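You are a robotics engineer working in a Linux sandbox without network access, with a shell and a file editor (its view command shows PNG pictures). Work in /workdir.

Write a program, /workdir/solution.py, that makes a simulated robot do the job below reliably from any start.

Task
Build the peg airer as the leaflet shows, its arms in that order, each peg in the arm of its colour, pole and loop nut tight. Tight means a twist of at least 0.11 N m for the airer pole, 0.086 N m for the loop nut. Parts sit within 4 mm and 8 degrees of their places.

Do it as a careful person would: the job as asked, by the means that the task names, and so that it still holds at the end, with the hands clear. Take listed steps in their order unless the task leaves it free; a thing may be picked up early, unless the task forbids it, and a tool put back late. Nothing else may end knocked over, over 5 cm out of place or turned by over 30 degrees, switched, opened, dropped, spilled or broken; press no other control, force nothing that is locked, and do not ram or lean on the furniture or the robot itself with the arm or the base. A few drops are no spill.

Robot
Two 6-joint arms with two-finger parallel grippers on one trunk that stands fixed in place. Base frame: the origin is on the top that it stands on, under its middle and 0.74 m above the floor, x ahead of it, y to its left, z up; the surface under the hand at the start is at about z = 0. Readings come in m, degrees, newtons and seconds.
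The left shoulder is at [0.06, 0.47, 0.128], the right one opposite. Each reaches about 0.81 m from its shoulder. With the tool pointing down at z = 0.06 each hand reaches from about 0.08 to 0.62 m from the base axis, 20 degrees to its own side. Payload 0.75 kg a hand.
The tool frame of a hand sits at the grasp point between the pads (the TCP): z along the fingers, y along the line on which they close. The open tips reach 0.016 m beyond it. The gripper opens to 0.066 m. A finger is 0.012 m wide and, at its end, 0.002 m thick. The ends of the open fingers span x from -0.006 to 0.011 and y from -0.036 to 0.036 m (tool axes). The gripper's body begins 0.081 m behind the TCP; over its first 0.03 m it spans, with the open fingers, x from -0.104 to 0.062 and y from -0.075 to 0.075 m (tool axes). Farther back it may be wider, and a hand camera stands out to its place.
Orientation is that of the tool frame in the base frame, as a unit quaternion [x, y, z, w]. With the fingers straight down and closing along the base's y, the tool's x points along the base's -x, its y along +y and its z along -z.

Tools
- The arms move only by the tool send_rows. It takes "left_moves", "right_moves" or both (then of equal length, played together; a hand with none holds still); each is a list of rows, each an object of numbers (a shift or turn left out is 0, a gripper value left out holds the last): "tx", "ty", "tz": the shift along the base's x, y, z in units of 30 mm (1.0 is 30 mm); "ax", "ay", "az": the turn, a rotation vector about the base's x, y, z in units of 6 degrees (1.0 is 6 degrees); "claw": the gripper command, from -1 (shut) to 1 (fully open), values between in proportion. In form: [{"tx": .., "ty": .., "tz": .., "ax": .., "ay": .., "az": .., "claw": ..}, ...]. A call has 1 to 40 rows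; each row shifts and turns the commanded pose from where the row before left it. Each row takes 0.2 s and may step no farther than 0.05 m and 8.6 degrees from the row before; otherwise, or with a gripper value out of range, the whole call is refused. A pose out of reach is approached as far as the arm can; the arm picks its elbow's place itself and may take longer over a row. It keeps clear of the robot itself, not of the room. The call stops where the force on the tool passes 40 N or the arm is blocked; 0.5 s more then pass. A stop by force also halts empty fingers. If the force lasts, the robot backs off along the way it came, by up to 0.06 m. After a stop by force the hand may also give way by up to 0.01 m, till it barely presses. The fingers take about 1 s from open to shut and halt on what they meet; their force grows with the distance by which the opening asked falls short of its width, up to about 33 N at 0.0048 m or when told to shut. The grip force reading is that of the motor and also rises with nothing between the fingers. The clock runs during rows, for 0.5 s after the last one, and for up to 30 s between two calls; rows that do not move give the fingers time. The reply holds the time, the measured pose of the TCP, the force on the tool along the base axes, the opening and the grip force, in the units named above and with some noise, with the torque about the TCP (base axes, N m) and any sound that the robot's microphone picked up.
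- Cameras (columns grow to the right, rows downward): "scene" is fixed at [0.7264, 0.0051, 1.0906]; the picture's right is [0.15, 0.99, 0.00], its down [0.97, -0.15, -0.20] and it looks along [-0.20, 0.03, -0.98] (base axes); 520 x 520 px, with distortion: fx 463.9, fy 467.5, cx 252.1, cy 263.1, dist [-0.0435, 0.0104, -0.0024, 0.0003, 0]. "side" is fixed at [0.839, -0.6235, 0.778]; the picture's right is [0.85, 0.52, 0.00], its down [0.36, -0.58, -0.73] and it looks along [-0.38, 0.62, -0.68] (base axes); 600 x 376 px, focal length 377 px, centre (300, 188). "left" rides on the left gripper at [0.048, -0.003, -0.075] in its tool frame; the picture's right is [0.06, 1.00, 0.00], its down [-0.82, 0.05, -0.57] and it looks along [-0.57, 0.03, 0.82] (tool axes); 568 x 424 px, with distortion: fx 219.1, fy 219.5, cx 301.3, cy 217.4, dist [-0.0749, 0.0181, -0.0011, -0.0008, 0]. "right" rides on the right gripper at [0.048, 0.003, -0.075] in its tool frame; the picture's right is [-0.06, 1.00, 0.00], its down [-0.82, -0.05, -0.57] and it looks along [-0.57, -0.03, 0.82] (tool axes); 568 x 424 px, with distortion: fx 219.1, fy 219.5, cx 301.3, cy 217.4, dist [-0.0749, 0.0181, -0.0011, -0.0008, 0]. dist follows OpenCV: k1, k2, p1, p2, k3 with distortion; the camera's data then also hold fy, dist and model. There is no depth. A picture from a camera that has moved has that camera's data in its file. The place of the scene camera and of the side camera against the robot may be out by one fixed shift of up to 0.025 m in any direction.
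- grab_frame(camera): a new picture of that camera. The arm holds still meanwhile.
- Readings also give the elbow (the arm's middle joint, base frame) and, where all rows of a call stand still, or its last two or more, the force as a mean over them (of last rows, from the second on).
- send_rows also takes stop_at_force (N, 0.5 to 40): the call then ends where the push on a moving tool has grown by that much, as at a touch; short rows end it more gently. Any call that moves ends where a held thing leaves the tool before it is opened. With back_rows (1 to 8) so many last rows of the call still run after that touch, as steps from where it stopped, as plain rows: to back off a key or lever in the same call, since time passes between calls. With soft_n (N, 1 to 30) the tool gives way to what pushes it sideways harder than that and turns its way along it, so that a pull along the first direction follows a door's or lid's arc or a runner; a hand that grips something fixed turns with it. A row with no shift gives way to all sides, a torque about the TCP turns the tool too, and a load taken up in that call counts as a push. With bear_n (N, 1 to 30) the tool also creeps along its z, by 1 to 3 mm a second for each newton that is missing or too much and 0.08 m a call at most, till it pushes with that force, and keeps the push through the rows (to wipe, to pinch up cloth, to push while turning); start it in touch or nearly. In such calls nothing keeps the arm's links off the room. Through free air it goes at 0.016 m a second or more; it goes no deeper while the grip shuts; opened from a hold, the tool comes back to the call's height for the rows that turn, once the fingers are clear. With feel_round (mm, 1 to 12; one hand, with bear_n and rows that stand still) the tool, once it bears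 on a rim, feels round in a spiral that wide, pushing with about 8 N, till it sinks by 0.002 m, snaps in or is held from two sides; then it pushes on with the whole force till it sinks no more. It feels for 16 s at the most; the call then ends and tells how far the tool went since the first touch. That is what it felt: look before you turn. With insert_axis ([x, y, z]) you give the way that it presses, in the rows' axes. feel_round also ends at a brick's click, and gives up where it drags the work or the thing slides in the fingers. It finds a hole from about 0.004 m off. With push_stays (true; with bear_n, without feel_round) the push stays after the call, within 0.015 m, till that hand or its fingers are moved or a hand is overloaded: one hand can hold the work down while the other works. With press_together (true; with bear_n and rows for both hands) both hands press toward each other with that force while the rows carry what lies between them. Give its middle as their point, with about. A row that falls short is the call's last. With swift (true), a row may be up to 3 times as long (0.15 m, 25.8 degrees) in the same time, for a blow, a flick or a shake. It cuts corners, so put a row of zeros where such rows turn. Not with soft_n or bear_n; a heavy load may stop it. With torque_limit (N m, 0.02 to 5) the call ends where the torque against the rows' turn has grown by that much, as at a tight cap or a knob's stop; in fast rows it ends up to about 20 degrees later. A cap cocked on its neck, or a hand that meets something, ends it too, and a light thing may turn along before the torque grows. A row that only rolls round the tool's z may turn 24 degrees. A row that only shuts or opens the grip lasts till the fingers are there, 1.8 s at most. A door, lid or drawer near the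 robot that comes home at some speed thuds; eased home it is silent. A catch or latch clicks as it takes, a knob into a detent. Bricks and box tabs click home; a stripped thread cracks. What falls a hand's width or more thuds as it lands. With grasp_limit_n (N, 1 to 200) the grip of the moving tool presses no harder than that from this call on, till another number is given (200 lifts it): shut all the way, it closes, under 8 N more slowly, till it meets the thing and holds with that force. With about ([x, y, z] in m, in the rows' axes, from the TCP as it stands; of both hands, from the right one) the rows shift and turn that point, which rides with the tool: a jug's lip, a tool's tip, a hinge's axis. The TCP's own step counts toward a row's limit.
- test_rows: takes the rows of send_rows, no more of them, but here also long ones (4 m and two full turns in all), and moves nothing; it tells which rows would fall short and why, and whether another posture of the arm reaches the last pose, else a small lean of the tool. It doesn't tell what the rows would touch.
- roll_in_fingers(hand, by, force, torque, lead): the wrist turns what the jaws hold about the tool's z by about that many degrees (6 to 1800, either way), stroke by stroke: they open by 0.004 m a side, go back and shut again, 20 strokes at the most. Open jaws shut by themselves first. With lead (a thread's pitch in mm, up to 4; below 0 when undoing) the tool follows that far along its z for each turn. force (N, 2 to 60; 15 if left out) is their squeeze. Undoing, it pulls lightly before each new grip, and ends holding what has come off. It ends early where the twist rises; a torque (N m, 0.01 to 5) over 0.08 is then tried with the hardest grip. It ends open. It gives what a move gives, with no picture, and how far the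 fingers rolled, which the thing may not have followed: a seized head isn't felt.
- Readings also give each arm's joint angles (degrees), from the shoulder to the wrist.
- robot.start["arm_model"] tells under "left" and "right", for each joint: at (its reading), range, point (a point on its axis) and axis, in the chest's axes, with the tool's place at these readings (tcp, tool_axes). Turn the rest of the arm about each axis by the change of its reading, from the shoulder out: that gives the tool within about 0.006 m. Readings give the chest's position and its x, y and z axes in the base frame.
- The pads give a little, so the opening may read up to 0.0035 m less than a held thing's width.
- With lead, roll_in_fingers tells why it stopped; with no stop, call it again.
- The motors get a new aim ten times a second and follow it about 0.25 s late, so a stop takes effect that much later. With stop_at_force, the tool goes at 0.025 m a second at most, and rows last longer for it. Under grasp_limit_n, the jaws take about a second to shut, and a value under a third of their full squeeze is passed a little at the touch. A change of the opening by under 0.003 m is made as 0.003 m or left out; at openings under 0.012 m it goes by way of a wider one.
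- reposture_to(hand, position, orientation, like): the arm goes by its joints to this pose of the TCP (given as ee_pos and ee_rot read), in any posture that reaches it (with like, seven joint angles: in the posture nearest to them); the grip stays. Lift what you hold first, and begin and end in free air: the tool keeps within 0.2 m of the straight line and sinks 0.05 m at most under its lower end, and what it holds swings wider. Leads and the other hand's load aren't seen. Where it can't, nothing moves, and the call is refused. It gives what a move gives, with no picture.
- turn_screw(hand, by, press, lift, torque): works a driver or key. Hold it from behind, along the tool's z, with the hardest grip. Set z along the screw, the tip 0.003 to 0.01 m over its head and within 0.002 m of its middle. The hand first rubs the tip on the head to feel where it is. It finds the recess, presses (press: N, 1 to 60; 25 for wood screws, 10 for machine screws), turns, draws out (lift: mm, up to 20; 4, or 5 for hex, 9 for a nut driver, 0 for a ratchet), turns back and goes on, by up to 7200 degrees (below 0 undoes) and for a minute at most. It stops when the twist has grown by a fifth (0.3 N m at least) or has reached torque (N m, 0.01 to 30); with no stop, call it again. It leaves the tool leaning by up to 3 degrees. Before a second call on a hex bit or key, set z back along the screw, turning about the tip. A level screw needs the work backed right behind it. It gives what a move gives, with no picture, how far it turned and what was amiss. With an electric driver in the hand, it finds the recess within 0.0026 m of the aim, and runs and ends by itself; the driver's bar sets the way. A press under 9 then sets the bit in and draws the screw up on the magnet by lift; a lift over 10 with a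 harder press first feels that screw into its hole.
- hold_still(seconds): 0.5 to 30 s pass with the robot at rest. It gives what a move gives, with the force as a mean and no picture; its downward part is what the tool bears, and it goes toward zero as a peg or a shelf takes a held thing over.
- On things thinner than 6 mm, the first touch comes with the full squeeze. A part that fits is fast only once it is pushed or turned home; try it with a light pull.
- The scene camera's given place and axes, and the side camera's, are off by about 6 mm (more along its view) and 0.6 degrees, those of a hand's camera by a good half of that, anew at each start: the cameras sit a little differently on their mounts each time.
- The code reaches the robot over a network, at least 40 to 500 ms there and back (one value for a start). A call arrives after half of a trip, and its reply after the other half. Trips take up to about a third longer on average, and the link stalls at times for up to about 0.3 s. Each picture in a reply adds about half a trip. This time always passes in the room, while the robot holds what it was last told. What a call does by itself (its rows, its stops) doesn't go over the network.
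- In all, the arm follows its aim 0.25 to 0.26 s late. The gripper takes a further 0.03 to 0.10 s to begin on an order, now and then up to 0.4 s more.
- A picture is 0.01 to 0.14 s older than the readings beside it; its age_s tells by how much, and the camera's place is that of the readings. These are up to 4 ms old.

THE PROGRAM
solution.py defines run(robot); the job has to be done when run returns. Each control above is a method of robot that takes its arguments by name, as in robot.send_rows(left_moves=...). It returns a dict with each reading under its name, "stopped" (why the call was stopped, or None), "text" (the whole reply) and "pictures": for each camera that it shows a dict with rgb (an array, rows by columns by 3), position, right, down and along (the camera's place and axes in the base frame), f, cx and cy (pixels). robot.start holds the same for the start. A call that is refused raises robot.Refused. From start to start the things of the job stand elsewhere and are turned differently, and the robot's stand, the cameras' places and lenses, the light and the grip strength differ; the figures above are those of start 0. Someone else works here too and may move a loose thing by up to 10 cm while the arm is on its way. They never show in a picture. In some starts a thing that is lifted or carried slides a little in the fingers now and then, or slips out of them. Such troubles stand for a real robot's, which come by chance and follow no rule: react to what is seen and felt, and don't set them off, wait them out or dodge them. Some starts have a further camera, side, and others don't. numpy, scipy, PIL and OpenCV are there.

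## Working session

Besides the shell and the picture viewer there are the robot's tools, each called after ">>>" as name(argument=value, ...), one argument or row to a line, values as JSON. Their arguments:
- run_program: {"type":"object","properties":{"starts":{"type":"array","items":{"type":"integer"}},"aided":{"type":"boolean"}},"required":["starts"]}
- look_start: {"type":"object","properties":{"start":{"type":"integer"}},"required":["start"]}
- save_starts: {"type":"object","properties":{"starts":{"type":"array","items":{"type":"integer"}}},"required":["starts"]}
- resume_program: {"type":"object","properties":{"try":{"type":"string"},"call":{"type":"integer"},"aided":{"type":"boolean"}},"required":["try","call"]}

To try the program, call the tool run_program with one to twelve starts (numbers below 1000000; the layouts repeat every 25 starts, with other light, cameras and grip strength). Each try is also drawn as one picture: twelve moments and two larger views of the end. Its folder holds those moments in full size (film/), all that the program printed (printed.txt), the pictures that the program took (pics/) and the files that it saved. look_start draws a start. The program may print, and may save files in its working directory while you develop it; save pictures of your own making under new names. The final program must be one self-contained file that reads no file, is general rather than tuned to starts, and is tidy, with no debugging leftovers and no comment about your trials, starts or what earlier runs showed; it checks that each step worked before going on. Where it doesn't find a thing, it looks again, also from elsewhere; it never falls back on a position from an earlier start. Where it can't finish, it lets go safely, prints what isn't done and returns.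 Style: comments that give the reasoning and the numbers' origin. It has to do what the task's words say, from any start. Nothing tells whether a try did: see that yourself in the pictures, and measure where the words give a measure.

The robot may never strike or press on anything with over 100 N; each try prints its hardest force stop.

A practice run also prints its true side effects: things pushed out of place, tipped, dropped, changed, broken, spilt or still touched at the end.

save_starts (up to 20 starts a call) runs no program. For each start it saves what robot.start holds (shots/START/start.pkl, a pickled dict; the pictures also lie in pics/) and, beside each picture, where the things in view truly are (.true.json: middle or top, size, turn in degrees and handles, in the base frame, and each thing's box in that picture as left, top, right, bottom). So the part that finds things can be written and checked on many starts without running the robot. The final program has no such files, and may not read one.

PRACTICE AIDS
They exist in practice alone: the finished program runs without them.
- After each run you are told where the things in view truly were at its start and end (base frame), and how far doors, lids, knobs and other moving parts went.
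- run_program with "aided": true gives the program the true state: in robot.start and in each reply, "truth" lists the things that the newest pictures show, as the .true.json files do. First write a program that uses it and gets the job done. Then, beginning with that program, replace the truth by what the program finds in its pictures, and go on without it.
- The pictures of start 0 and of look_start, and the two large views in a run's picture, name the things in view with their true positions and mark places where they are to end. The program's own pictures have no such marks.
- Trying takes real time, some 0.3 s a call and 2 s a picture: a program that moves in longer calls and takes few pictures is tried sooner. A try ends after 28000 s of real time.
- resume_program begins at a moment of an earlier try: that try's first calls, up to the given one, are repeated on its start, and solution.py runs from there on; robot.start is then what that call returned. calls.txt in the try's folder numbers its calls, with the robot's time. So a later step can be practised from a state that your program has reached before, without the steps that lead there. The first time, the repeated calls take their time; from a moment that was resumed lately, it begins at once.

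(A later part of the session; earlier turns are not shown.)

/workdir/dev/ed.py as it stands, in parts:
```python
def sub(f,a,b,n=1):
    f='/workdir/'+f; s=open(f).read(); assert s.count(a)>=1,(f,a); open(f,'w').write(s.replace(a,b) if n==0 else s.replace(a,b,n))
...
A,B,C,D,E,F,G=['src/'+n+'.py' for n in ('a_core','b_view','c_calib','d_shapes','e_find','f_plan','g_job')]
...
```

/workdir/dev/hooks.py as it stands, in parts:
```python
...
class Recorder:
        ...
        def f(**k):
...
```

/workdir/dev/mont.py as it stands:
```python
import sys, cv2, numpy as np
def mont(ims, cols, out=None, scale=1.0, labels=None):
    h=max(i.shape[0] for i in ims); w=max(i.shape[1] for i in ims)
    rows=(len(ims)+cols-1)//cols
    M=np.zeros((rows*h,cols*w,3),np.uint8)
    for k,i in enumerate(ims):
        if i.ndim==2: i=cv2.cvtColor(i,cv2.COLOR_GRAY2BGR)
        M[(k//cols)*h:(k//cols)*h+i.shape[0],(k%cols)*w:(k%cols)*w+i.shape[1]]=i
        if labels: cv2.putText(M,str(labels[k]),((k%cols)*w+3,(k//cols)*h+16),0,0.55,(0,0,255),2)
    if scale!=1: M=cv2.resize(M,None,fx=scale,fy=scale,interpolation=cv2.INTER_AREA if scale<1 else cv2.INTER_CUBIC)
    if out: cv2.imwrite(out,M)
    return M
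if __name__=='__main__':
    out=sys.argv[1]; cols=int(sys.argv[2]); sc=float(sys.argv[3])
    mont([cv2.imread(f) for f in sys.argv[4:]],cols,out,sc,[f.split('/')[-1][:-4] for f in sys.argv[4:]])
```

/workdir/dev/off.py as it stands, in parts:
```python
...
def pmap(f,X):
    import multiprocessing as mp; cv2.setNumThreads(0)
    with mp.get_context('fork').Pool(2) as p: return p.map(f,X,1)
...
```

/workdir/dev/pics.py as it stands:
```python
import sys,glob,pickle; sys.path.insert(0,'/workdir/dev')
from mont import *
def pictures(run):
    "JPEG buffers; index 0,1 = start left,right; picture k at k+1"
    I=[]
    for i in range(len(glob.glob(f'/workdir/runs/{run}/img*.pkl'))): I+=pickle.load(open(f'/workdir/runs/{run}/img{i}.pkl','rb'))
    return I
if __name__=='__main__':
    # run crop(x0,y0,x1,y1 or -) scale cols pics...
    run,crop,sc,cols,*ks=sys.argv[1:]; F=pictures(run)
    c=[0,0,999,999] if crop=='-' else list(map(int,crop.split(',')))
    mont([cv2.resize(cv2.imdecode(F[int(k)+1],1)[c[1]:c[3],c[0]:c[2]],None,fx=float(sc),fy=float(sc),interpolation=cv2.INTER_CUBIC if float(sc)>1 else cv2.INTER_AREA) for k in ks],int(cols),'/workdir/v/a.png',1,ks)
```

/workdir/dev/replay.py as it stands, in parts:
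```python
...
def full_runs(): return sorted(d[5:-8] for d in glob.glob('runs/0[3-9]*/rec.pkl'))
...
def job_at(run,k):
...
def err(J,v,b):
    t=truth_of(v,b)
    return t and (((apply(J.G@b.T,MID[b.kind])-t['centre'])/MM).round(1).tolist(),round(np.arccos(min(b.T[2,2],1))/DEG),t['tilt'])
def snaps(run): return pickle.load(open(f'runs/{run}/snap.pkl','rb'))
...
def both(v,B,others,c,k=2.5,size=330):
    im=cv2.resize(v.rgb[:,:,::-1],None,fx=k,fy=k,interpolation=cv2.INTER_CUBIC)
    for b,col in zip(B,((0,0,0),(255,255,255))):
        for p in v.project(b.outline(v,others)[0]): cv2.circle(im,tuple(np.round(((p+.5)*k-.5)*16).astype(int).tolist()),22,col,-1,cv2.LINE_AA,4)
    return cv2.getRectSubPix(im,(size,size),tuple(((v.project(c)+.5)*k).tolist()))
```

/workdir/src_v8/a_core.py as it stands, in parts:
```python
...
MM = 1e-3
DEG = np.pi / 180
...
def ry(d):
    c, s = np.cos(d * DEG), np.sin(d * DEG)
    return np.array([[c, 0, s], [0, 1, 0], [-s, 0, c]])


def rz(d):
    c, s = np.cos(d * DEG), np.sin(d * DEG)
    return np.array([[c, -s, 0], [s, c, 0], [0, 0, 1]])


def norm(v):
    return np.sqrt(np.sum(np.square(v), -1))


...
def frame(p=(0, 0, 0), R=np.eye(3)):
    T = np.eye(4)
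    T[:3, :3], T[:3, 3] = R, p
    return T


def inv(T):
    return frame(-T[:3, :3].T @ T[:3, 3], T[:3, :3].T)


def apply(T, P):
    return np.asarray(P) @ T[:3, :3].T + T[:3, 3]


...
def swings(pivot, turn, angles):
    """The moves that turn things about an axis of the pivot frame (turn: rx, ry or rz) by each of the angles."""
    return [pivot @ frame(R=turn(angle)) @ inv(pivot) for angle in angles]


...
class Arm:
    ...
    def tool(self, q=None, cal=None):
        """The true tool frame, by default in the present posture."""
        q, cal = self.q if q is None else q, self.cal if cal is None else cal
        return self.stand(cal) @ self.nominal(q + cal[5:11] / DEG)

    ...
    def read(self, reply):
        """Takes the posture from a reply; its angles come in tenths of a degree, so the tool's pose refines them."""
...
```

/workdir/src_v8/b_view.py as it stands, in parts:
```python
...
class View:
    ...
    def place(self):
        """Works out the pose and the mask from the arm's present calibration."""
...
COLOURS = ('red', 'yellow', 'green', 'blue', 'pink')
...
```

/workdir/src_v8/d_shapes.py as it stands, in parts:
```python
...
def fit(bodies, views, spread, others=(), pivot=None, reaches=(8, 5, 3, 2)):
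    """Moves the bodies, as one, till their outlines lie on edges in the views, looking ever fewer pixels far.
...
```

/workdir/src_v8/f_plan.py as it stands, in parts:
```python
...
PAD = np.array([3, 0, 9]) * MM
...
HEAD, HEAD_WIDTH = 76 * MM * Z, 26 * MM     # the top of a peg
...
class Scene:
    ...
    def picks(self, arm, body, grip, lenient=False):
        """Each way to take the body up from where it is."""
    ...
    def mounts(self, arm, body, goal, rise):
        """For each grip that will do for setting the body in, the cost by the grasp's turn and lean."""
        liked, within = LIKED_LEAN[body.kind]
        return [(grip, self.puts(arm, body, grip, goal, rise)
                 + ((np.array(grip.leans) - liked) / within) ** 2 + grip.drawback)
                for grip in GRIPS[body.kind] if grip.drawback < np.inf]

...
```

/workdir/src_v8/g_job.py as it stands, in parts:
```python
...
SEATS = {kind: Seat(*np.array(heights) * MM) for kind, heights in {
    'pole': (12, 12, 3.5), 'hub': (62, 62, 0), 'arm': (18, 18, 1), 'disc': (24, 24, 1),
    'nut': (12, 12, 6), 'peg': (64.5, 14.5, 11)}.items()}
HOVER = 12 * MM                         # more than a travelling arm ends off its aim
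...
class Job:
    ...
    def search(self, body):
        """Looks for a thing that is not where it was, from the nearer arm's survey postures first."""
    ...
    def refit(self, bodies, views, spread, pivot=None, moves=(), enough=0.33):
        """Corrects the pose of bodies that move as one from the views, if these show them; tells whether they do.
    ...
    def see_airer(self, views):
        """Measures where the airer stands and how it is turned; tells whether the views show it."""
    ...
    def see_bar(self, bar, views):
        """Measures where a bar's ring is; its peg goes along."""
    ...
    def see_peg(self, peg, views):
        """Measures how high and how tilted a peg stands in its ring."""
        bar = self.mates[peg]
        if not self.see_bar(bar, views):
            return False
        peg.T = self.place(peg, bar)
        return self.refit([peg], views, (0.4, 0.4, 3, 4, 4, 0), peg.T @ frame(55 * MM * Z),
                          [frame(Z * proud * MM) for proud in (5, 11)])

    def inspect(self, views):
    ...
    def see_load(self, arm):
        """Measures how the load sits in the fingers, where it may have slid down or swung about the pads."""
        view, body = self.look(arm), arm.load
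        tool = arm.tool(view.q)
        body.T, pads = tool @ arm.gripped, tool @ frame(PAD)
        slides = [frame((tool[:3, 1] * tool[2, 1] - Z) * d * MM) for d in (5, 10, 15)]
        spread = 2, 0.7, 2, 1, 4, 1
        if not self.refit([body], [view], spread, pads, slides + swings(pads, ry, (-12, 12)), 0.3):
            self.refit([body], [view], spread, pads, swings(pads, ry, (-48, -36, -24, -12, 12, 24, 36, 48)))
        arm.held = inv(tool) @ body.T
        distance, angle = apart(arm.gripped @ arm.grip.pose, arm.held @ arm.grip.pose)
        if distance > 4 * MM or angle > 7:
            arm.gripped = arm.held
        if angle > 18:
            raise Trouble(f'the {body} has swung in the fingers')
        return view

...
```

```bash
cd /workdir && cat > /tmp/e1.py <<'EOF'
exec(open('/workdir/dev/ed.py').read())
sub(G,"""        slides = [frame((tool[:3, 1] * tool[2, 1] - Z) * d * MM) for d in (5, 10, 15)]
        spread = 2, 0.7, 2, 1, 4, 1
        if not self.refit([body], [view], spread, pads, slides + swings(pads, ry, (-12, 12)), 0.3):
            self.refit([body], [view], spread, pads, swings(pads, ry, (-48, -36, -24, -12, 12, 24, 36, 48)))
""","""        spread = 2, 0.7, 2, 1, 4, 1
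        if not self.refit([body], [view], spread, pads, swings(pads, ry, (-12, 12)), 0.3):
            # A long slide runs nearly along the line of sight and is easily imagined, so it is only a second guess.
            slides = [frame((tool[:3, 1] * tool[2, 1] - Z) * d * MM) for d in (5, 10, 15)]
            self.refit([body], [view], spread, pads, slides + swings(pads, ry, (-48, -36, -24, -12, 12, 24, 36, 48)))
""")
EOF
python3 /tmp/e1.py; grep -n "mounts(" src/*.py dev/*.py | cut -c1-170; grep -n "blue" runs/043_start308/log.txt | sed -n 1,80p | cut -c1-200
```

```text
src/f_plan.py:276:    def mounts(self, arm, body, goal, rise):
src/f_plan.py:285:        mounts = self.mounts(arms[0], body, goal, rise)
src/f_plan.py:319:                        cost, way = cheapest(ways, self.mounts(arm, body, stop, rise)[0][1] if stops is holes else
src/g_job.py:404:            mounts = self.scene.mounts(arms[0], body, goal, rise)
src/g_job.py:421:            if not plan and any(then.min() < np.inf for _, then in self.scene.mounts(arm, body, goal, rise)):
src/g_job.py:669:        costs = [min(then.min() for _, then in self.scene.mounts(self.right, self.bars[0], T, 0.03)) for T in pockets]
dev/hooks.py:85:            plan=cheapest(J.scene.picks(arm,b,GRIPS[b.kind][0]),J.scene.mounts(arm,b,goal,rise)[0][1])
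2:106 c52 p24 leaflet 0.89 15 [ 4.9 74.3 134.8 -119.4 -12.4] ('red', 'yellow', 'green', 'blue', 'pink')
126:643 c390 p56 mount blue arm
127:643 c390 p56 direct blue arm 5.0 -34 (0.008, False) 0 False
128:649 c392 p57 refit blue arm 0.75  102 [-0.43 0.01 0.09 0.07 -0.01 -0. ]
130:655 c396 p57 grip blue arm 11.0
131:668 c401 p58 refit blue arm 0.89  41 [ 0.26 0.38 -0.12 -0.04 -0.09 0.25]
133:670 c403 p59 refit blue arm 0.89  41 [ 0.28 0.4 -0.1 -0.03 -0.08 0.24]
137:686 c420 p60 refit blue arm 0.89  41 [ 0.1 0.44 -0.13 0.05 -0.04 0.14]
144:694 c425 p61 refit blue arm 0.92  101 [-0.1 0.8 -1.2 0.4 -0.2 0.1]
150:712 c433 p62 refit blue arm 0.84  86 [ 0.2 0.7 -1. -0.2 0. 0.2]
169:767 c468 p67 refit blue arm 0.86  46 [ 0.5 0.6 -1.1 -0.1 -1.5 0.3]
188:821 c504 p72 refit blue arm 0.85  29 [ 0.04 -0.35 -0.25 -0.22 -0.35 -0.51]
207:871 c540 p77 refit blue arm 0.86  31 [ 0.05 -0.43 -0.04 -0.17 -0.31 -0.63]
256:1048 c666 p79 refit blue arm 0.88  96 [ 0.9 -0.58 -0.07 -0.97 0.94 -0.77]
315:1207 c757 p94 refit blue arm 0.9  53 [-0.23 -0.07 0.23 -0.47 0.03 -0.54]
319:1207 c757 p94 mount blue peg
320:1207 c757 p94 direct blue peg 10.62 -40 (0.008, False) 0 False
321:1216 c759 p95 refit blue peg 0.9  98 [-0.3 1.2 -0. -0.3 1.1 -0. ]
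323:1222 c763 p95 grip blue peg 24.3
324:1232 c767 p96 refit blue peg 0.85  36 [-0.8 0.2 0. -0. -3.9 -0. ]
325:1232 c767 p96 refit blue arm 0.86  32 [ 0. -1.5 0.2 0. 0. -0.8]
326:1236 c770 p97 refit blue peg 0.51 [8, -1, -1, -6, 9, 3] 30 [ 0.6 -0.2 0.2 -0.1 -5.9 -0.1]
327:1236 c770 p97 refit blue arm 0.48 [18, 9, 9, -7, -13] 59 [ 0.2 -1.5 0.1 0. 0. -0.8]
330:1263 c794 p98 refit blue peg 0.53 [2, -4, -5, -4, 6, -3] 25 [ 2.2 -0.5 0.6 0.1 -11.9 0. ]
331:1263 c794 p98 refit blue arm 0.26 [1, -9, -11, -4, -3] 14 [-0.22 0.79 0.01 -0.01 -0. 0.01]
336:1271 c799 p99 refit blue arm 0.38 [11, -2, 3] 56 [-0.7 -0. 0.1 -0.3 -0.5 -2.5]
339:1271 c799 p99 refit blue peg 0.83 [-6, 34, -19] 34 [-2.1 10.9 1.4 -7.1 -1.5 -3. ]
359:1331 c831 p104 press blue peg red peg [4.8 4.5 4.8 inf] [25, 45]
367:1352 c842 p106 refit blue arm 0.62 [27, 5, 21, -12, -18] 59 [ 0.8 -3.7 0.4 0. -0.1 -1.5]
368:1352 c842 p106 refit blue peg 0.55 [23, 10, 2] 61 [ 0. -0.1 0.1 -5.1 1.4 -0. ]
370:1364 c849 p106 TROUBLE the fingers missed the blue peg
441:1524 c938 p114 press blue peg yellow peg [5.6 inf 6.4 6.8] [25, 25]
449:1551 c952 p116 refit blue arm 0.66 [30, -9, 23, -6, -18] 60 [ 0.7 -2.1 0.1 0. -0.1 -0.9]
450:1551 c952 p116 refit blue peg 0.5 [19, 9, 1] 59 [ 0. -0.1 0.1 -5.8 1.6 -0. ]
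452:1562 c958 p116 TROUBLE the fingers missed the blue peg
453:1571 c964 p116 press blue peg yellow peg [6.1 inf 7.1 7.2] [45, 25]
461:1597 c975 p118 refit blue arm 0.55 [21, -11, 16, -11, -18] 55 [ 0.4 -1. 0.3 0. -0.1 -1.4]
462:1597 c975 p118 refit blue peg 0.07 [-10, -11, -13] 68 [ 0. 0. -2.5 -0.3 -0.1 0. ]
463:1597 c975 p118 TROUBLE the blue peg is not where it was
472:1627 c988 p122 refit blue arm 0.86  237 [ 0.2 -1. 0.2 -1. -0.1 -2.6]
477:1627 c988 p122 refit blue peg 0.69 [138, 83, -65] 279 [-1.6 3.8 11.2 -9.6 -2.6 0.3]
479:1627 c988 p122 press red peg blue peg [7. inf 7.9 6.8] [55, 25]
482:1644 c990 p123 refit blue arm 0.69 [24, 0, 17, 11, -11] 44 [ 1.9 -1.1 0.3 0. 0.1 -0.9]
483:1644 c990 p123 refit blue peg 0.11 [-6, -20, -19] 60 [-0.1 0. -2.9 -0.3 -0.6 -0. ]
484:1644 c990 p123 TROUBLE the blue peg is not where it was
493:1661 c998 p127 refit blue arm 0.88  237 [ 0.4 -0.9 0.6 -1. -0.2 -2.6]
498:1661 c998 p127 refit blue peg 0.67 [132, 80, -66] 277 [-1.7 4. 11.1 -9.5 -2.4 0.4]
500:1661 c998 p127 press red peg blue peg [7. inf 7.9 6.9] [55, 25]
503:1677 c1000 p128 refit blue arm 0.74 [26, -15, 16, 15, -12] 42 [-0.27 -0.09 0.39 0.01 0.01 -0.17]
504:1677 c1000 p128 refit blue peg 0.44 [11, -6, -10] 40 [-0. 0.1 -4.7 0.2 -0.1 -0. ]
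519:1722 c1022 p133 refit blue arm 0.84  206 [ 0.86 -0.62 0.16 -0.67 -0.06 -0.73]
524:1722 c1022 p133 refit blue peg 0.52 [82, 40, -46] 251 [-1.3 3.9 6.4 -9.4 -2.2 0.4]
526:1722 c1022 p133 press blue peg yellow peg [6.3 inf 7.1 8.3] [15, 25]
534:1752 c1028 p135 refit blue arm 0.75 [40, -11, 27, 32, -12] 68 [ 0.8 -0.18 -0.06 -0.02 0.01 -0.13]
535:1752 c1028 p135 refit blue peg 0.13 [-4, -10, -7] 50 [-0. -0.1 -0.4 6. -2.2 0. ]
536:1752 c1028 p135 TROUBLE the blue peg is not where it was
545:1781 c1041 p139 refit blue arm 0.85  203 [ 0.73 -0.68 0.45 -0.69 -0.29 -0.74]
550:1781 c1041 p139 refit blue peg 0.54 [89, 44, -50] 254 [-1.3 4. 6.2 -9.3 -2.2 0.4]
552:1781 c1041 p139 press blue peg yellow peg [6.7 inf 7.5 8.4] [25, 25]
560:1810 c1048 p141 refit blue arm 0.65 [30, -14, 12, 13, -16] 63 [ 0.93 0.03 -0.14 -0.02 -0.02 -0. ]
561:1810 c1048 p141 refit blue peg 0.52 [20, 5, -7] 59 [ 0. -0.1 0.2 -8.2 -3.5 -0. ]
563:1821 c1054 p141 TROUBLE the fingers missed the blue peg
```

```bash
cd /workdir && sed -n 1,245p src/d_shapes.py
```

```text
# ---------------------------------------------------------------- shapes
# Each solid gives its signed distance from points, and the edges that may be part of its outline as an eye sees it.

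def joined(pieces):
    """Pieces of outline as four arrays: points, tangents and the normals of the two faces that meet there."""
    return [np.concatenate(column) for column in zip(*[np.broadcast_arrays(*piece) for piece in pieces])]


def spaced(length, pitch=5 * MM):
    """Fractions along an edge, as a column, that keep off its corners."""
    n = int(np.clip(length / pitch, 3, 24))
    return np.arange(1, n + 1)[:, None] / (n + 1)


def circle(n):
    a = (np.arange(n) + 0.5) * 2 * np.pi / n
    return np.c_[np.cos(a), np.sin(a), np.zeros(n)]


class Round:
    """An upright cylinder, tube or cone; sizes in mm."""

    def __init__(self, radius, low, high, top=None, bore=0, x=0):
        self.radius, self.low, self.high, self.bore = radius * MM, low * MM, high * MM, bore * MM
        self.middle = X * x * MM
        self.slope = 0 if top is None else (top - radius) / (high - low)

    def radius_at(self, z):
        return self.radius + self.slope * (z - self.low)

    def distance(self, P):
        out, z = norm(P[..., :2] - self.middle[:2]), P[..., 2]
        d = np.maximum((out - self.radius_at(z)) / np.hypot(1, self.slope), np.maximum(self.low - z, z - self.high))
        return np.maximum(d, self.bore - out) if self.bore else d

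    def edges(self, eye):
        U = circle(int(20 + 800 * self.radius))
        pieces = []
        for z, face in ((self.low, -Z), (self.high, Z)):
            pieces.append((self.middle + U * self.radius_at(z) + Z * z, np.cross(Z, U), unit(U - self.slope * Z), face))
            if self.bore:
                pieces.append((self.middle + U * self.bore + Z * z, np.cross(Z, U), -U, face))
        # The two lines along which the eye's rays graze the side.
        z = self.low + (self.high - self.low) * spaced(self.high - self.low)
        graze = np.arccos(np.clip(self.radius_at(eye[2]) / norm((eye - self.middle)[:2]), -1, 1)) / DEG
        for side in (1, -1):
            u = rz(bearing(eye - self.middle) + side * graze) @ X
            P = self.middle + u * self.radius_at(z) + Z * z
            normal, bend = unit(u - self.slope * Z), 0.02 * unit(eye - P)
            pieces.append((P, unit(Z + self.slope * u), normal + bend, normal - bend))
        return joined(pieces)


class Metal(Round):
    """A round of bare metal, which has no colour to go by."""


class Clip(Round):
    """A peg's clip, taken as round; being flat, it looks up to 2 mm a side wider or narrower as it is turned."""


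class Block:
    """A box between two corners, in mm along the given axes."""

    def __init__(self, low, high, axes=np.eye(3)):
        self.middle, self.half, self.axes = np.add(high, low) * MM / 2, np.subtract(high, low) * MM / 2, axes

    def distance(self, P):
        return (abs(P @ self.axes - self.middle) - self.half).max(-1)

    def edges(self, eye):
        pieces = [(self.middle + self.half * (a * (2 * spaced(2 * a @ self.half) - 1) + i * b + j * c), a, i * b, j * c)
                  for a, b, c in ((X, Y, Z), (Y, Z, X), (Z, X, Y)) for i in (1, -1) for j in (1, -1)]
        return [column @ self.axes.T for column in joined(pieces)]


class Pocket(Block):
    """A box-shaped hole, of which only the mouth shows."""

    def edges(self, eye):
        P, along, a, b = super().edges(eye)
        mouth = (a + b)[:, 2] > 0
        inward = Z - (a + b)[mouth]
        return P[mouth] - Z * MM, along[mouth], Z + 0.01 * inward, 0.01 * inward - Z


class Loop:
    """An upright ring of round wire; sizes in mm."""

    def __init__(self, radius, wire, height):
        self.radius, self.wire, self.height = radius * MM, wire * MM, height * MM

    def distance(self, P):
        return np.hypot(np.hypot(P[..., 0], P[..., 2] - self.height) - self.radius, P[..., 1]) - self.wire

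    def edges(self, eye):
        U = circle(32)[:, [0, 2, 1]]
        core, along = U * self.radius + Z * self.height, np.cross(Y, U)
        sight = unit(eye - core)
        return joined([(core + self.wire * n, along, n + 0.1 * sight, n - 0.1 * sight)
                       for n in (unit(np.cross(along, sight)), unit(np.cross(sight, along)))])


def rim(x, y):
    """The four low walls of a tray with these half sizes."""
    return [Block((-a, b - 4, 0), (a, b, 7), rz(turn))
            for a, b, turn in ((x, y, 0), (y, x, 90), (x, y, 180), (y, x, 270))]


# Each kind of thing, measured in close pictures: the solids whose outline is looked for, and those that only take up
# room. A part's origin is under its axis, a bar's under its tongue. Two kinds are room to be kept free: the canopy is
# what the finished airer sweeps as it turns, and a berth is what the fingers need round a standing peg.
SHAPES = {
    'foot': ([Round(68, 0, 10.7)], [Round(68, 10.7, 21, top=16), Round(4, 21, 32)]),
    'pole': ([Round(11, 0, 90.5), Metal(6, 90, 139), Metal(3.8, 139, 151.5)], []),
    'hub': ([Round(36, 0, 24)] + [Pocket((15.35, -5, -1), (29.3, 5, 25), rz(72 * k)) for k in range(5)],
            [Round(11.3, 24, 37)]),
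    'arm': ([Block((-6.5, -5.75, 18), (115, 5.75, 32)), Block((-6.5, -4.5, 0), (6.5, 4.5, 18)),
             Round(14.6, 18, 32, bore=10.2, x=127.5)], []),
    'disc': ([Round(26.3, 0, 12)], []),
    'nut': ([Round(13, 0, 14), Loop(14.6, 3.6, 31)], []),
    'peg': ([Round(13, 64.3, 74), Round(13, 74, 76, top=11), Round(9, 50.5, 64.3), Clip(6.5, 14, 50.5, top=7),
             Clip(4.5, 0, 14, top=6.5)], []),
    'parts tray': ([Block((-135, -120, 0), (135, 120, 4)), Block((-120, -110, 68), (-85, 110, 74))] + rim(135, 120),
                   [Block((-120, y, 0), (-85, y + 6, 70)) for y in (-110, 104)]),
    'arm tray': ([Block((-135, -120, 0), (135, 120, 4))] + rim(135, 120),
                 [Block((-122, y, 0), (100, y + 8, 24)) for y in (-44, 36)]),
    'canopy': ([Round(165, 134, 160), Round(157, 83, 134, bore=143), Round(68, 0, 20), Round(20, 20, 210)], []),
    'berth': ([Round(25, 0, 88)], []),
    'leaflet': ([Block((-210, 0, -8), (210, 303, 0))], []),
}


class Body:
    """A thing on the table, at the pose T."""

    def __init__(self, kind, colour, T=None):
        self.kind, self.colour, self.T = kind, colour, T
        self.strayed = False    # it has to be looked for before T is trusted
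        self.glimpses = []      # a view from a grasp that was called off, which adds depth to the next one
        self.drawn, unseen = SHAPES[kind]
        self.solids = [solid for solid in self.drawn + unseen if not isinstance(solid, Pocket)]
        self.points = np.concatenate([solid.edges(X + Z)[0][::2] for solid in self.solids])

    def __str__(self):
        return f'{self.colour} {self.kind}'

    def distance(self, P):
        P = apply(inv(self.T), P)
        return np.min([solid.distance(P) for solid in self.solids], 0)

    def outline(self, view, others=()):
        """The points of the outline that the view can show: place, tangent, way out of the body, and sort of solid."""
        eye, R = view.T[:3, 3], self.T[:3, :3]
        edges = [solid.edges(apply(inv(self.T), eye)) for solid in self.drawn]
        sort = np.repeat([type(solid) for solid in self.drawn], [len(edge[0]) for edge in edges])
        P, along, a, b = [column @ R.T for column in joined(edges)]
        P += self.T[:3, 3]
        sight = unit(eye - P)
        out = unit(np.cross(along, sight))
        out *= np.sign(np.sum(out * (a + b), 1))[:, None]
        keep = (np.sum(a * sight, 1) * np.sum(b * sight, 1) < 0) & view.shows(view.project(P))
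        # Metal mirrors what is round it, so its edges only count from close by, or where it lies flat.
        keep &= (sort != Metal) | (norm(eye - P) < 0.09) | (R[2, 2] < 0.5)
        P, along, out, sight, sort = [column[keep] for column in (P, along, out, sight, sort)]
        # Walk along the ray just beside each point: it must not run into the body itself, nor into another body in
        # front, nor into one of the same colour behind.
        mouth = sort == Pocket
        beside = (P + 0.3 * MM * np.where(mouth[:, None], R[:, 2], out))[:, None]
        ray, long_ray = [sight[:, None] * steps[:, None] * MM
                         for steps in (np.r_[0:4, 4:40:3, 40:160:6], np.r_[4:40:3, 40:250:6])]
        keep = (self.distance(beside + ray).min(1) > 0) & (mouth | (self.distance(beside - ray).min(1) > 0))
        near = [other for other in others if other is not self and norm(other.T[:3, 3] - self.T[:3, 3]) < 0.25]
        for other in near:
            keep &= other.distance(beside + long_ray).min(1) > 0
        alike = np.array([other.colour == self.colour for other in near])
        if alike.any():
            shaded = np.array([np.sum(np.cumsum(other.distance(beside - 1.4 * ray) < 0, 1) > 0, 1) for other in near])
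            keep &= mouth | (shaded.max(0) == 0) | ~alike[shaded.argmax(0)]
        return P[keep], along[keep], out[keep], sort[keep]


def edge_search(view, uv, normal, colour, metal, reach):
    """How many pixels out along each normal the body's true edge lies, and how sure that is, from 0 to 1.

    An edge is a peak in the change of colour, near where it is expected, at which the body's colour fades outward.
    """
    steps = np.arange(-reach - 2, reach + 2.1, 0.5)
    line = uv[:, None] + normal[:, None] * steps[:, None]
    profile = np.mean([view.colours(line + k * normal[:, None, ::-1] * [-1, 1]) for k in (-1, 0, 1)], 0)
    change = norm(profile[:, 2:] - profile[:, :-2])[:, 2:-2]
    like = likeness(colour, profile, graded=True)
    before, here, after, steps = change[:, :-2], change[:, 1:-1], change[:, 2:], steps[4:-4]
    fading = np.where(metal[:, None], 0.5, np.clip(like[:, :-8] - like[:, 8:], 0, 1))
    worth = (here >= before) * (here > after) * here / (here + 10) * fading
    pick = np.arange(len(uv)), (worth * np.exp(-0.5 * (steps / reach) ** 2)).argmax(1)
    # A parabola through the peak gives the fraction of a pixel.
    bulge = np.maximum(2 * here - before - after, 1e-6)
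    return steps[pick[1]] + 0.25 * np.clip((after - before) / bulge, -1, 1)[pick], worth[pick]


def fit(bodies, views, spread, others=(), pivot=None, reaches=(8, 5, 3, 2)):
    """Moves the bodies, as one, till their outlines lie on edges in the views, looking ever fewer pixels far.

    The spread says how far they may be off along (mm) and about (degrees) the pivot's axes. Returns the support, which
    is the share of outline points that found an edge, and their number; five more are counted as not found, so that a
    scrap of outline proves little.
    """
    starts = [body.T for body in bodies]
    pivot = frame(starts[0][:3, 3]) if pivot is None else pivot
    spread = np.array(spread) * np.repeat([MM, DEG], 3)
    x, wider = np.zeros(6), collections.Counter()
    for reach in reaches:
        rows, misses, worths = [np.zeros((0, 6))], [[]], [[]]
        for body, view in itertools.product(bodies, views):
            P, along, out, sort = body.outline(view, others)
            if len(P) < 5:
                continue
            uv = view.project(P)
            slope = (view.project(P[:, None] + np.eye(3) * 1e-4) - uv[:, None]) / 1e-4
            normal = unit(np.einsum('ni,nij->nj', along, slope))[:, ::-1] * [-1, 1]
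            pull = np.einsum('nij,nj->ni', slope, normal)
            side = np.sign(np.sum(pull * out, 1))[:, None]
            # What a clip's edges all miss by is its turn, not its place.
            clip, before = sort == Clip, wider[body, view]
            uv += normal * side * clip[:, None] * before
            miss, worth = edge_search(view, uv, normal * side, body.colour, sort == Metal, reach)
            most = 2 * MM * norm(pull).mean()
            wider[body, view] = np.clip(before + (clip * worth) @ miss / (clip @ worth + 0.2), -most, most)
            miss -= clip * (wider[body, view] - before)
            rows.append(side * np.c_[pull @ pivot[:3, :3], np.cross(P - pivot[:3, 3], pull) @ pivot[:3, :3]] * spread)
            misses.append(miss)
            worths.append(worth)
        J, miss, worth = np.concatenate(rows), np.concatenate(misses), np.concatenate(worths)
        # Least squares in units of the spread, reweighted so that stray edges count for little.
        step = np.zeros(6)
        for _ in range(5):
            weight = worth / (1 + ((miss - J @ step) / (reach / 4)) ** 2)
            step = np.linalg.solve(J.T @ (J * weight[:, None]) + 2 * np.eye(6), J.T @ (weight * miss) - 2 * x)
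        x += step
        for body, start in zip(bodies, starts):
            body.T = pivot @ twist(x * spread) @ inv(pivot) @ start
    return np.sum((abs(miss - J @ step) < 1.2) & (worth > 0.08)) / (len(miss) + 5), len(miss) + 5
```

```bash
cd /workdir && python3 dev/pics.py 043_start308 - 1 2 98 99 106 121 && sed -n 326,340p runs/043_start308/log.txt | cut -c1-260
```

```text
1236 c770 p97 refit blue peg 0.51 [8, -1, -1, -6, 9, 3] 30 [ 0.6 -0.2 0.2 -0.1 -5.9 -0.1]
1236 c770 p97 refit blue arm 0.48 [18, 9, 9, -7, -13] 59 [ 0.2 -1.5 0.1 0. 0. -0.8]
1244 c775 p97 settle 4 [ 1.1 -0.1 -1.1]
1262 c792 p97 seat 17 [3.7, 2.0, 0.9, -0.2, -0.4, -0.3, -0.2, 0.3, -0.8] [[-1.5, 0.0, -0.8, 4.0]] floor -3.5
1263 c794 p98 refit blue peg 0.53 [2, -4, -5, -4, 6, -3] 25 [ 2.2 -0.5 0.6 0.1 -11.9 0. ]
1263 c794 p98 refit blue arm 0.26 [1, -9, -11, -4, -3] 14 [-0.22 0.79 0.01 -0.01 -0. 0.01]
1263 c794 p98 height [-0.8 0.5 14.8] True
1271 c799 p99 votes 4 18.0 6.78
1271 c799 p99 refit airer 0.69 [57, 80] 177 [-0.4 -0.9 0. 0. 0. 6. ]
1271 c799 p99 refit green arm 0.84  39 [ 0.21 0.37 0.46 0.09 -0.48 0.14]
1271 c799 p99 refit blue arm 0.38 [11, -2, 3] 56 [-0.7 -0. 0.1 -0.3 -0.5 -2.5]
1271 c799 p99 refit pink arm 0.94  76 [ 0.1 0.3 -0.4 -1.1 -1.1 -0.3]
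1271 c799 p99 refit green peg 0.62 [14, -7, 3] 29 [-1.3 1.5 1.3 -0.3 -0.6 -0. ]
1271 c799 p99 refit blue peg 0.83 [-6, 34, -19] 34 [-2.1 10.9 1.4 -7.1 -1.5 -3. ]
1271 c799 p99 mount pink peg
```

View /workdir/v/a.png

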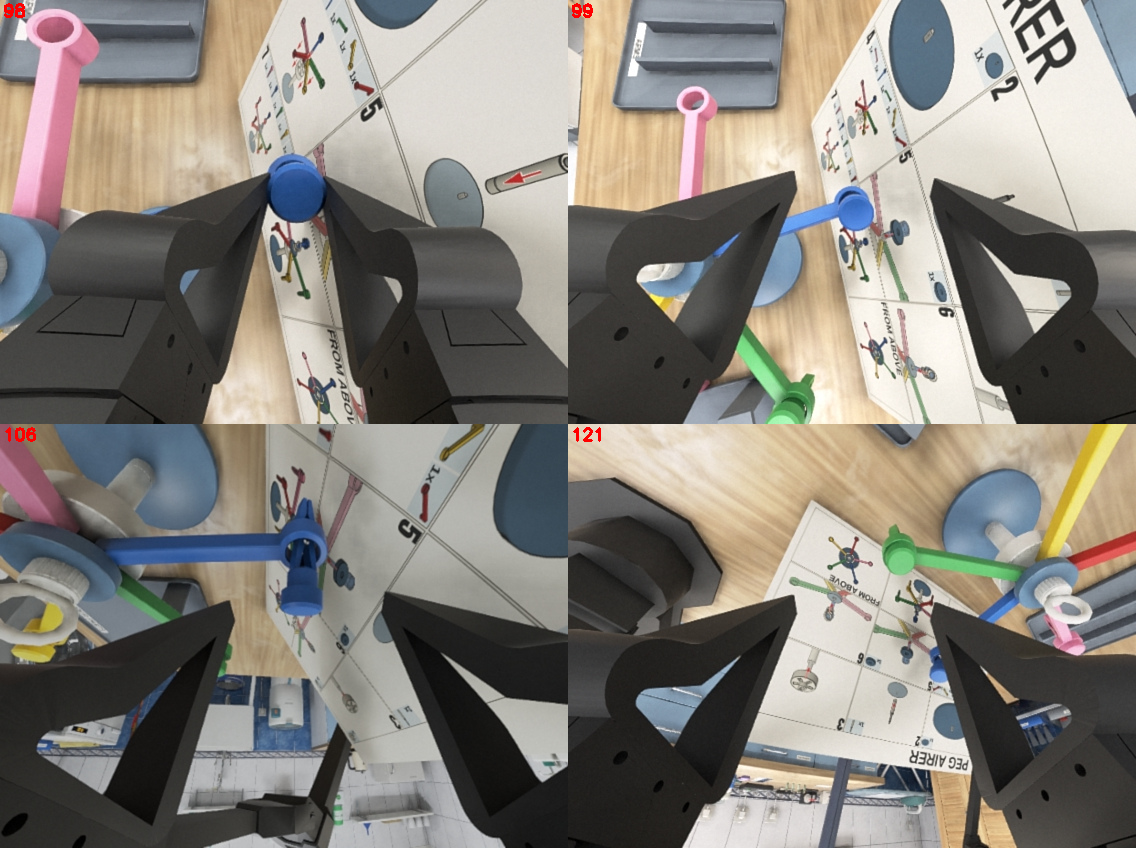

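```bash
cd /workdir && cat > /tmp/t13.py <<'EOF'
exec(open('/workdir/dev/replay.py').read())
import re
note=lambda *a:0
jobs=[]
for run in full_runs():
    if run[:3]<'040': continue
    for l in open(f'runs/{run}/log.txt'):
        m=re.search(r'p(\d+) direct (\w+) peg ([\d.]+) (-?\d+)',l)
        if m and int(m[4])<0: jobs.append((run,int(m[1])+1,m[2],m[3],m[4]))
def one(a):
    run,k,c,cost,lean=a
    J,v=job_at(run,k); J.scene.rack=J.trays[0]; p=J.B[c+' peg']; goal=J.place(p,J.B[c+' arm']); rise=SEATS['peg'].clear+HOVER
    best={}
    for grip,then in J.scene.mounts(J.left,p,goal,rise):
        for w in J.scene.picks(J.left,p,grip):
            l=grip.leans[w.lean]; t=w.cost+then[w.turn,w.lean]
            if t<best.get(l,np.inf): best[l]=round(float(t),1)
    return a,dict(sorted(best.items()))
for r in pmap(one,jobs): print(*r)
EOF
python3 /tmp/t13.py; python3 /tmp/t12.py | head -9 | cut -c1-300
```

```text
('043_start308', 95, 'blue', '10.62', '-40') {-56: 13.7, -48: 11.6, -40: 10.6}
-48 1 odd: [(17, 14.8)]
0 12 odd: []
16 50 odd: []
32 17 odd: []
48 64 odd: [(5, 13.6)]
64 11 odd: [(5, 14.2)]
arm 038_start127 p56 0.9 [42, 35, 47, 4, 2, 2, 2, 10, 3, -2] 73 -2.9 7.9 -4.3  | err [-0.5, -0.7, -3.7] tilt 6/2
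arm 038_start127 p60 0.82 [41, 45, 41, 6, -4, -3, 10, 18, 3, -2] 76 -1.4 4.6 -2.4  | err [0.4, -0.5, -1.7] tilt 2/1
arm 038_start127 p66 0.88 [44, 45, 47, 1, -1, 1, 8, 14, 2, -2] 74 -2.9 8.1 -3.9  | err [-0.1, -1.2, -3.5] tilt 3/1
```

```bash
cd /workdir && cat > /tmp/t14.py <<'EOF'
exec(open('/workdir/dev/replay.py').read())
note=lambda *a:0
note_fit=lambda *a:0
run='043_start308'
for k in (122,127,133,139):
    J,v=job_at(run,k); views=J.V[k-3:k+1]; p=J.B['blue peg']; b=J.B['blue arm']
    J.see_airer(views); J.see_bar(b,views); home=J.place(p,b)
    best=[]
    for a in range(0,360,60):
        p.T=home@frame(57.5*MM*Z,rz(a)@ry(11))@frame([2*MM,0,-34.5*MM])
        s,n=fit([p],views,(2,2,3,4,4,0),J.scene.things,home@frame(55*MM*Z),(14,8,5,3,2))
        T=inv(home)@p.T; ax=T[:3,2]; at=T[:3,3]+ax*(0.0575-T[2,3])/ax[2]
        best.append((round(s,2),a,(at[:2]/MM).round(1).tolist(),(ax[:2]/DEG).round(1).tolist(),round((apply(T,HEAD)[2]-.076)/MM,1)))
    print(k,sorted(best)[::-1][:3])
EOF
python3 /tmp/t14.py
```

```text
122 [(np.float64(0.89), 240, [-2.0, -0.4], [-15.0, -6.1], np.float64(22.7)), (np.float64(0.89), 180, [-1.6, -1.7], [-16.0, -3.4], np.float64(22.9)), (np.float64(0.85), 60, [-3.1, -3.6], [-14.0, -0.1], np.float64(23.1))]
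127 [(np.float64(0.92), 180, [-1.5, -1.7], [-16.2, -3.2], np.float64(23.2)), (np.float64(0.91), 240, [-1.9, -0.5], [-15.3, -5.8], np.float64(22.9)), (np.float64(0.87), 120, [-2.9, -3.1], [-14.4, -0.7], np.float64(23.4))]
133 [(np.float64(0.89), 240, [-4.5, 0.5], [-20.2, -4.7], np.float64(18.5)), (np.float64(0.89), 180, [-3.8, -0.7], [-21.7, -1.8], np.float64(18.8)), (np.float64(0.88), 300, [-5.8, 0.0], [-17.5, -5.1], np.float64(18.1))]
139 [(np.float64(0.89), 180, [-3.7, -0.6], [-21.7, -1.6], np.float64(18.8)), (np.float64(0.84), 240, [-5.1, 0.4], [-19.1, -4.5], np.float64(18.4)), (np.float64(0.84), 120, [-4.8, -2.7], [-20.2, 2.2], np.float64(19.0))]
```

```bash
cd /workdir && cat > /tmp/e2.py <<'EOF'
exec(open('/workdir/dev/ed.py').read())
sub(G,"""        return self.refit([peg], views, (0.4, 0.4, 3, 4, 4, 0), peg.T @ frame(55 * MM * Z),
                          [frame(Z * proud * MM) for proud in (5, 11)])
""","""        ring = peg.T @ frame(55 * MM * Z)
        # It may be part of the way home, rest on its push fit, or lean to any side with its clip caught on the ring.
        caught = [ring @ frame(R=rz(side)) @ frame([-3.5 * MM, 0, 22 * MM], ry(17)) @ inv(ring)
                  for side in range(0, 360, 45)]
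        return self.refit([peg], views, (0.4, 0.4, 3, 4, 4, 0), ring, [frame(Z * up * MM) for up in (5, 11)] + caught)
""")
EOF
python3 /tmp/e2.py; cat > /tmp/t15.py <<'EOF'
exec(open('/workdir/dev/replay.py').read())
note=lambda *a:0
runs=[r for r in full_runs() if r[:3] in sys.argv[1:]]
def one(run):
    global note_fit
    out=[]; S=snaps(run); n=0
    for k,s in enumerate(S,1):
        if s['by'][0] not in ('hover','press_pair','check_all') or 'pink peg' not in s['built']: continue
        if s['by'][0]=='check_all' and k<len(S) and S[k]['by'][0]=='check_all': continue
        for c in COLOURS:
            J,v=job_at(run,k); p=J.B[c+' peg']
            views=J.V[k-2:k+1] if s['by'][0]=='check_all' else [v]
            if len(views)==1 and norm(apply(p.T,HEAD)-apply(v.arm.tool(),PAD))>.085: continue
            sup=[]
            note_fit=lambda b,s,fits,*a:sup.append((round(float(s),2),[round(f[0]) for f in fits],fits[0][2]))
            J.mates={b:J.B[b.colour+(' peg' if b.kind=='arm' else ' arm')] for b in J.bars+J.pegs}
            J.see_airer(views); ok=J.see_peg(p,views); n+=1
            proud=apply(p.T-J.place(p,J.mates[p]),HEAD)[2]/MM
            if proud>15 or run.endswith('308') and c=='blue': out.append((run,k,c,len(views),ok,round(proud,1),sup[-1],err(J,v,p)))
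    return out,n
N=0
for o,n in pmap(one,runs):
    N+=n
    for r in o: print(*r)
print(N)
EOF
time python3 /tmp/t15.py 041 042 043
```

```text
Still running in the background as job /tmp/bash_jobs.1000/207927dbcedb (pid 6535).
```

```bash
cat /tmp/bash_jobs.1000/207927dbcedb/stdout /tmp/bash_jobs.1000/207927dbcedb/stderr | cut -c1-200
```

```text
042_start217 135 green 3 True 22.1 (0.4, [-1, -2, -2, -2, -2, -2, -2, -2, 1, -5, -5], 5) ([4.8, -6.4, 23.5], 16, 0)
042_start224 129 green 3 True 22.2 (0.5, [-1, -2, -2, -2, -2, -2, -2, 3, -5, -5, -2], 5) ([6.7, -5.2, 23.2], 16, 0)
043_start308 106 blue 1 True -0.7 (0.52, [21, 11, 2, 5, -2, -6, -4, -17, -5, -5, 0], 65) None
043_start308 116 blue 1 True 0.4 (0.5, [20, 8, 2, 1, 5, -1, -4, 7, -5, 1, 0], 66) None
043_start308 118 blue 1 True 23.6 (0.35, [-13, -7, -13, -10, 0, -9, -8, -12, -2, -12, -16], 73) None
043_start308 123 blue 1 True 20.4 (0.74, [-6, -20, -19, 7, 15, -6, 30, 4, -15, -13, 9], 65) None
043_start308 128 blue 1 True 22.6 (0.57, [11, -8, -10, -3, 15, 22, 18, 6, 3, -10, 7], 45) None
043_start308 135 blue 1 True 19.7 (0.35, [-5, -9, -11, -14, -16, -6, -18, 0, -6, -12, 2], 58) None
043_start308 141 blue 1 True -0.2 (0.52, [20, 1, -6, -6, 0, -5, -14, -19, -6, -9, -6], 64) None
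548

real	13m27.904s
user	25m37.284s
sys	0m1.556s
```

```bash
cd /workdir && cat > /tmp/t16.py <<'EOF'
exec(open('/workdir/dev/replay.py').read())
note=lambda *a:0
note_fit=lambda *a:0
run='043_start308'; I=[]
for k in (106,116,118,141):
    J,v=job_at(run,k); views=[v]; p=J.B['blue peg']; b=J.B['blue arm']
    J.see_airer(views); J.see_bar(b,views); home=J.place(p,b); ring=home@frame(55*MM*Z)
    best=[]
    for a,t,h in itertools.product(range(0,360,30),(10,17,24),(16,22,28)):
        p.T=ring@frame(R=rz(a))@frame([-3.5*MM,0,h*MM],ry(t))@inv(ring)@home
        s,n=fit([p],views,(1.5,1.5,3,4,4,0),J.scene.things,ring,(14,8,5,3,2))
        T=inv(home)@p.T; ax=T[:3,2]; at=T[:3,3]+ax*(0.0575-T[2,3])/ax[2]
        best.append((round(float((s-.2)*n)),round(float(s),2),a,t,h,(at[:2]/MM).round(1).tolist(),(ax[:2]/DEG).round(1).tolist(),round(float(apply(T,HEAD)[2]-.076)/MM,1),p.T))
    best.sort(key=first,reverse=True)
    for x in best[:4]: print(k,x[:-1])
    p.T=best[0][-1]; I.append(both(v,[p,b],J.scene.things,ring[:3,3],3,450))
cv2.imwrite('v/a.png',np.vstack([np.hstack(I[:2]),np.hstack(I[2:])]))
EOF
python3 /tmp/t16.py
```

```text
106 (29, 0.55, 180, 10, 22, [6.6, 1.1], [-14.7, 0.1], 29.0)
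106 (29, 0.56, 180, 10, 28, [7.5, 1.4], [-13.0, 0.4], 30.4)
106 (28, 0.54, 210, 10, 28, [7.5, 1.9], [-12.8, -0.1], 30.5)
106 (26, 0.54, 0, 10, 22, [-8.5, -0.6], [6.5, -0.8], 26.8)
116 (32, 0.6, 180, 10, 28, [7.4, 0.5], [-11.8, -0.5], 30.2)
116 (31, 0.59, 180, 10, 22, [6.4, 0.1], [-13.5, -0.8], 28.7)
116 (30, 0.55, 90, 10, 22, [-1.2, -7.5], [-3.4, 10.0], 27.6)
116 (25, 0.53, 0, 10, 22, [-8.2, -1.0], [6.9, -1.2], 26.7)
118 (19, 0.45, 210, 17, 22, [8.2, 6.4], [-20.6, -6.9], 25.1)
118 (19, 0.43, 210, 24, 22, [10.4, 8.4], [-25.0, -10.7], 23.5)
118 (16, 0.4, 210, 10, 22, [5.8, 4.2], [-14.3, -1.0], 25.4)
118 (16, 0.4, 210, 17, 28, [8.6, 6.6], [-18.8, -5.3], 25.9)
141 (30, 0.58, 210, 10, 22, [7.5, 2.1], [-17.6, 2.6], 27.3)
141 (29, 0.56, 180, 17, 22, [8.8, 1.9], [-19.6, 2.7], 27.2)
141 (29, 0.56, 180, 17, 28, [9.9, 2.4], [-17.7, 3.0], 28.9)
141 (23, 0.49, 180, 10, 22, [7.1, 1.5], [-16.9, 2.5], 26.9)
```

View /workdir/v/a.png

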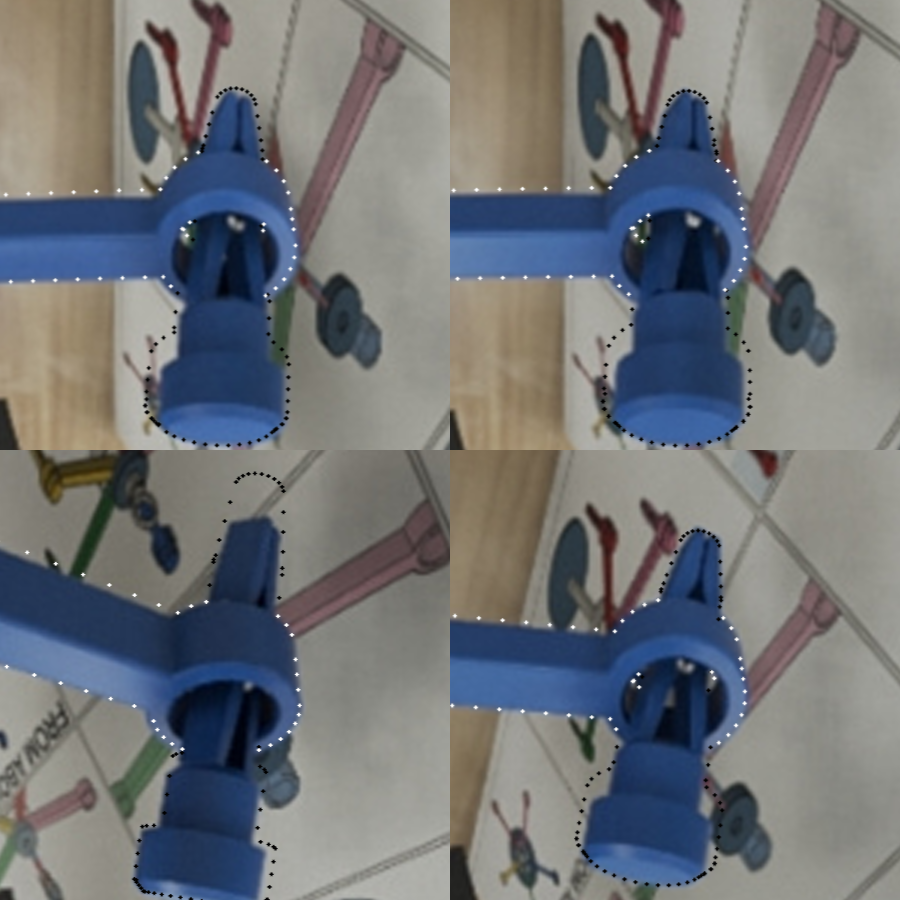

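```bash
cd /workdir && cat > /tmp/e3.py <<'EOF'
exec(open('/workdir/dev/ed.py').read())
sub(G,"""        caught = [ring @ frame(R=rz(side)) @ frame([-3.5 * MM, 0, 22 * MM], ry(17)) @ inv(ring)
                  for side in range(0, 360, 45)]
""","""        caught = [ring @ frame(R=rz(side) @ ry(17)) @ frame([3 * MM, 0, 23 * MM]) @ inv(ring)
                  for side in range(0, 360, 45)]
""")
EOF
python3 /tmp/e3.py; sed -i 's/if r\[:3\] in sys.argv\[1:\]/if any(a in r for a in sys.argv[1:])/; s/if proud>15 or/if proud>15 or sup[-1][2]<35 or/' /tmp/t15.py; time python3 /tmp/t15.py 308 217 224 301 | cut -c1-200
```

```text
042_start217 135 green 3 False 0.0 (0.0, [-1, -2, -2, -2, -2, -2, -2, -2, -2, -2, -2], 5) ([-1.8, -1.0, -0.1], 0, 0)
042_start217 140 green 3 False 0.0 (0.0, [-1, -2, -2, -2, -2, -2, -2, -2, -2, -2, -2], 5) ([-1.7, -0.7, -0.2], 0, 0)
042_start217 140 pink 3 True -0.5 (0.85, [22], 34) ([1.5, -0.3, -1.5], 1, 1)
042_start224 129 green 3 False 0.0 (0.0, [-1, -2, -2, -2, -6, -4, -2, -2, -2, -2, -2], 5) ([-0.1, -0.1, -0.5], 0, 0)
042_start224 129 pink 3 False 0.0 (0.0, [-1, -2, -2, -2, -2, -2, -2, -2, -2, -7, -8], 5) ([0.8, 0.2, -1.8], 0, 0)
043_start301 139 green 3 True 0.5 (0.81, [16], 26) None
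043_start301 139 pink 3 True 1.0 (0.82, [21], 34) None
043_start308 106 blue 1 True 21.8 (0.59, [21, 11, 2, -15, -10, -22, -14, 22, 23, -23, -17], 65) None
043_start308 116 blue 1 True 21.7 (0.74, [20, 8, 2, -13, -16, -22, -15, 23, 33, -23, -16], 66) None
043_start308 118 blue 1 True 21.5 (0.61, [-13, -7, -13, -25, -17, -9, -11, 14, 25, -13, -24], 73) None
043_start308 123 blue 1 True 21.5 (0.81, [-6, -20, -19, -22, -20, -14, 11, 25, 35, 25, -21], 65) None
043_start308 128 blue 1 True 24.0 (0.78, [11, -8, -10, -13, -13, -9, -10, 32, 26, 17, -9], 45) None
043_start308 135 blue 1 True 18.5 (0.75, [-5, -9, -11, -14, -1, -17, 33, 22, 16, -15, -3], 58) None
043_start308 141 blue 1 True -0.2 (0.52, [20, 1, -6, -15, -12, -4, -4, 19, 12, -22, -15], 64) None
79
real	1m59.313s
user	3m22.274s
sys	0m0.452s
```

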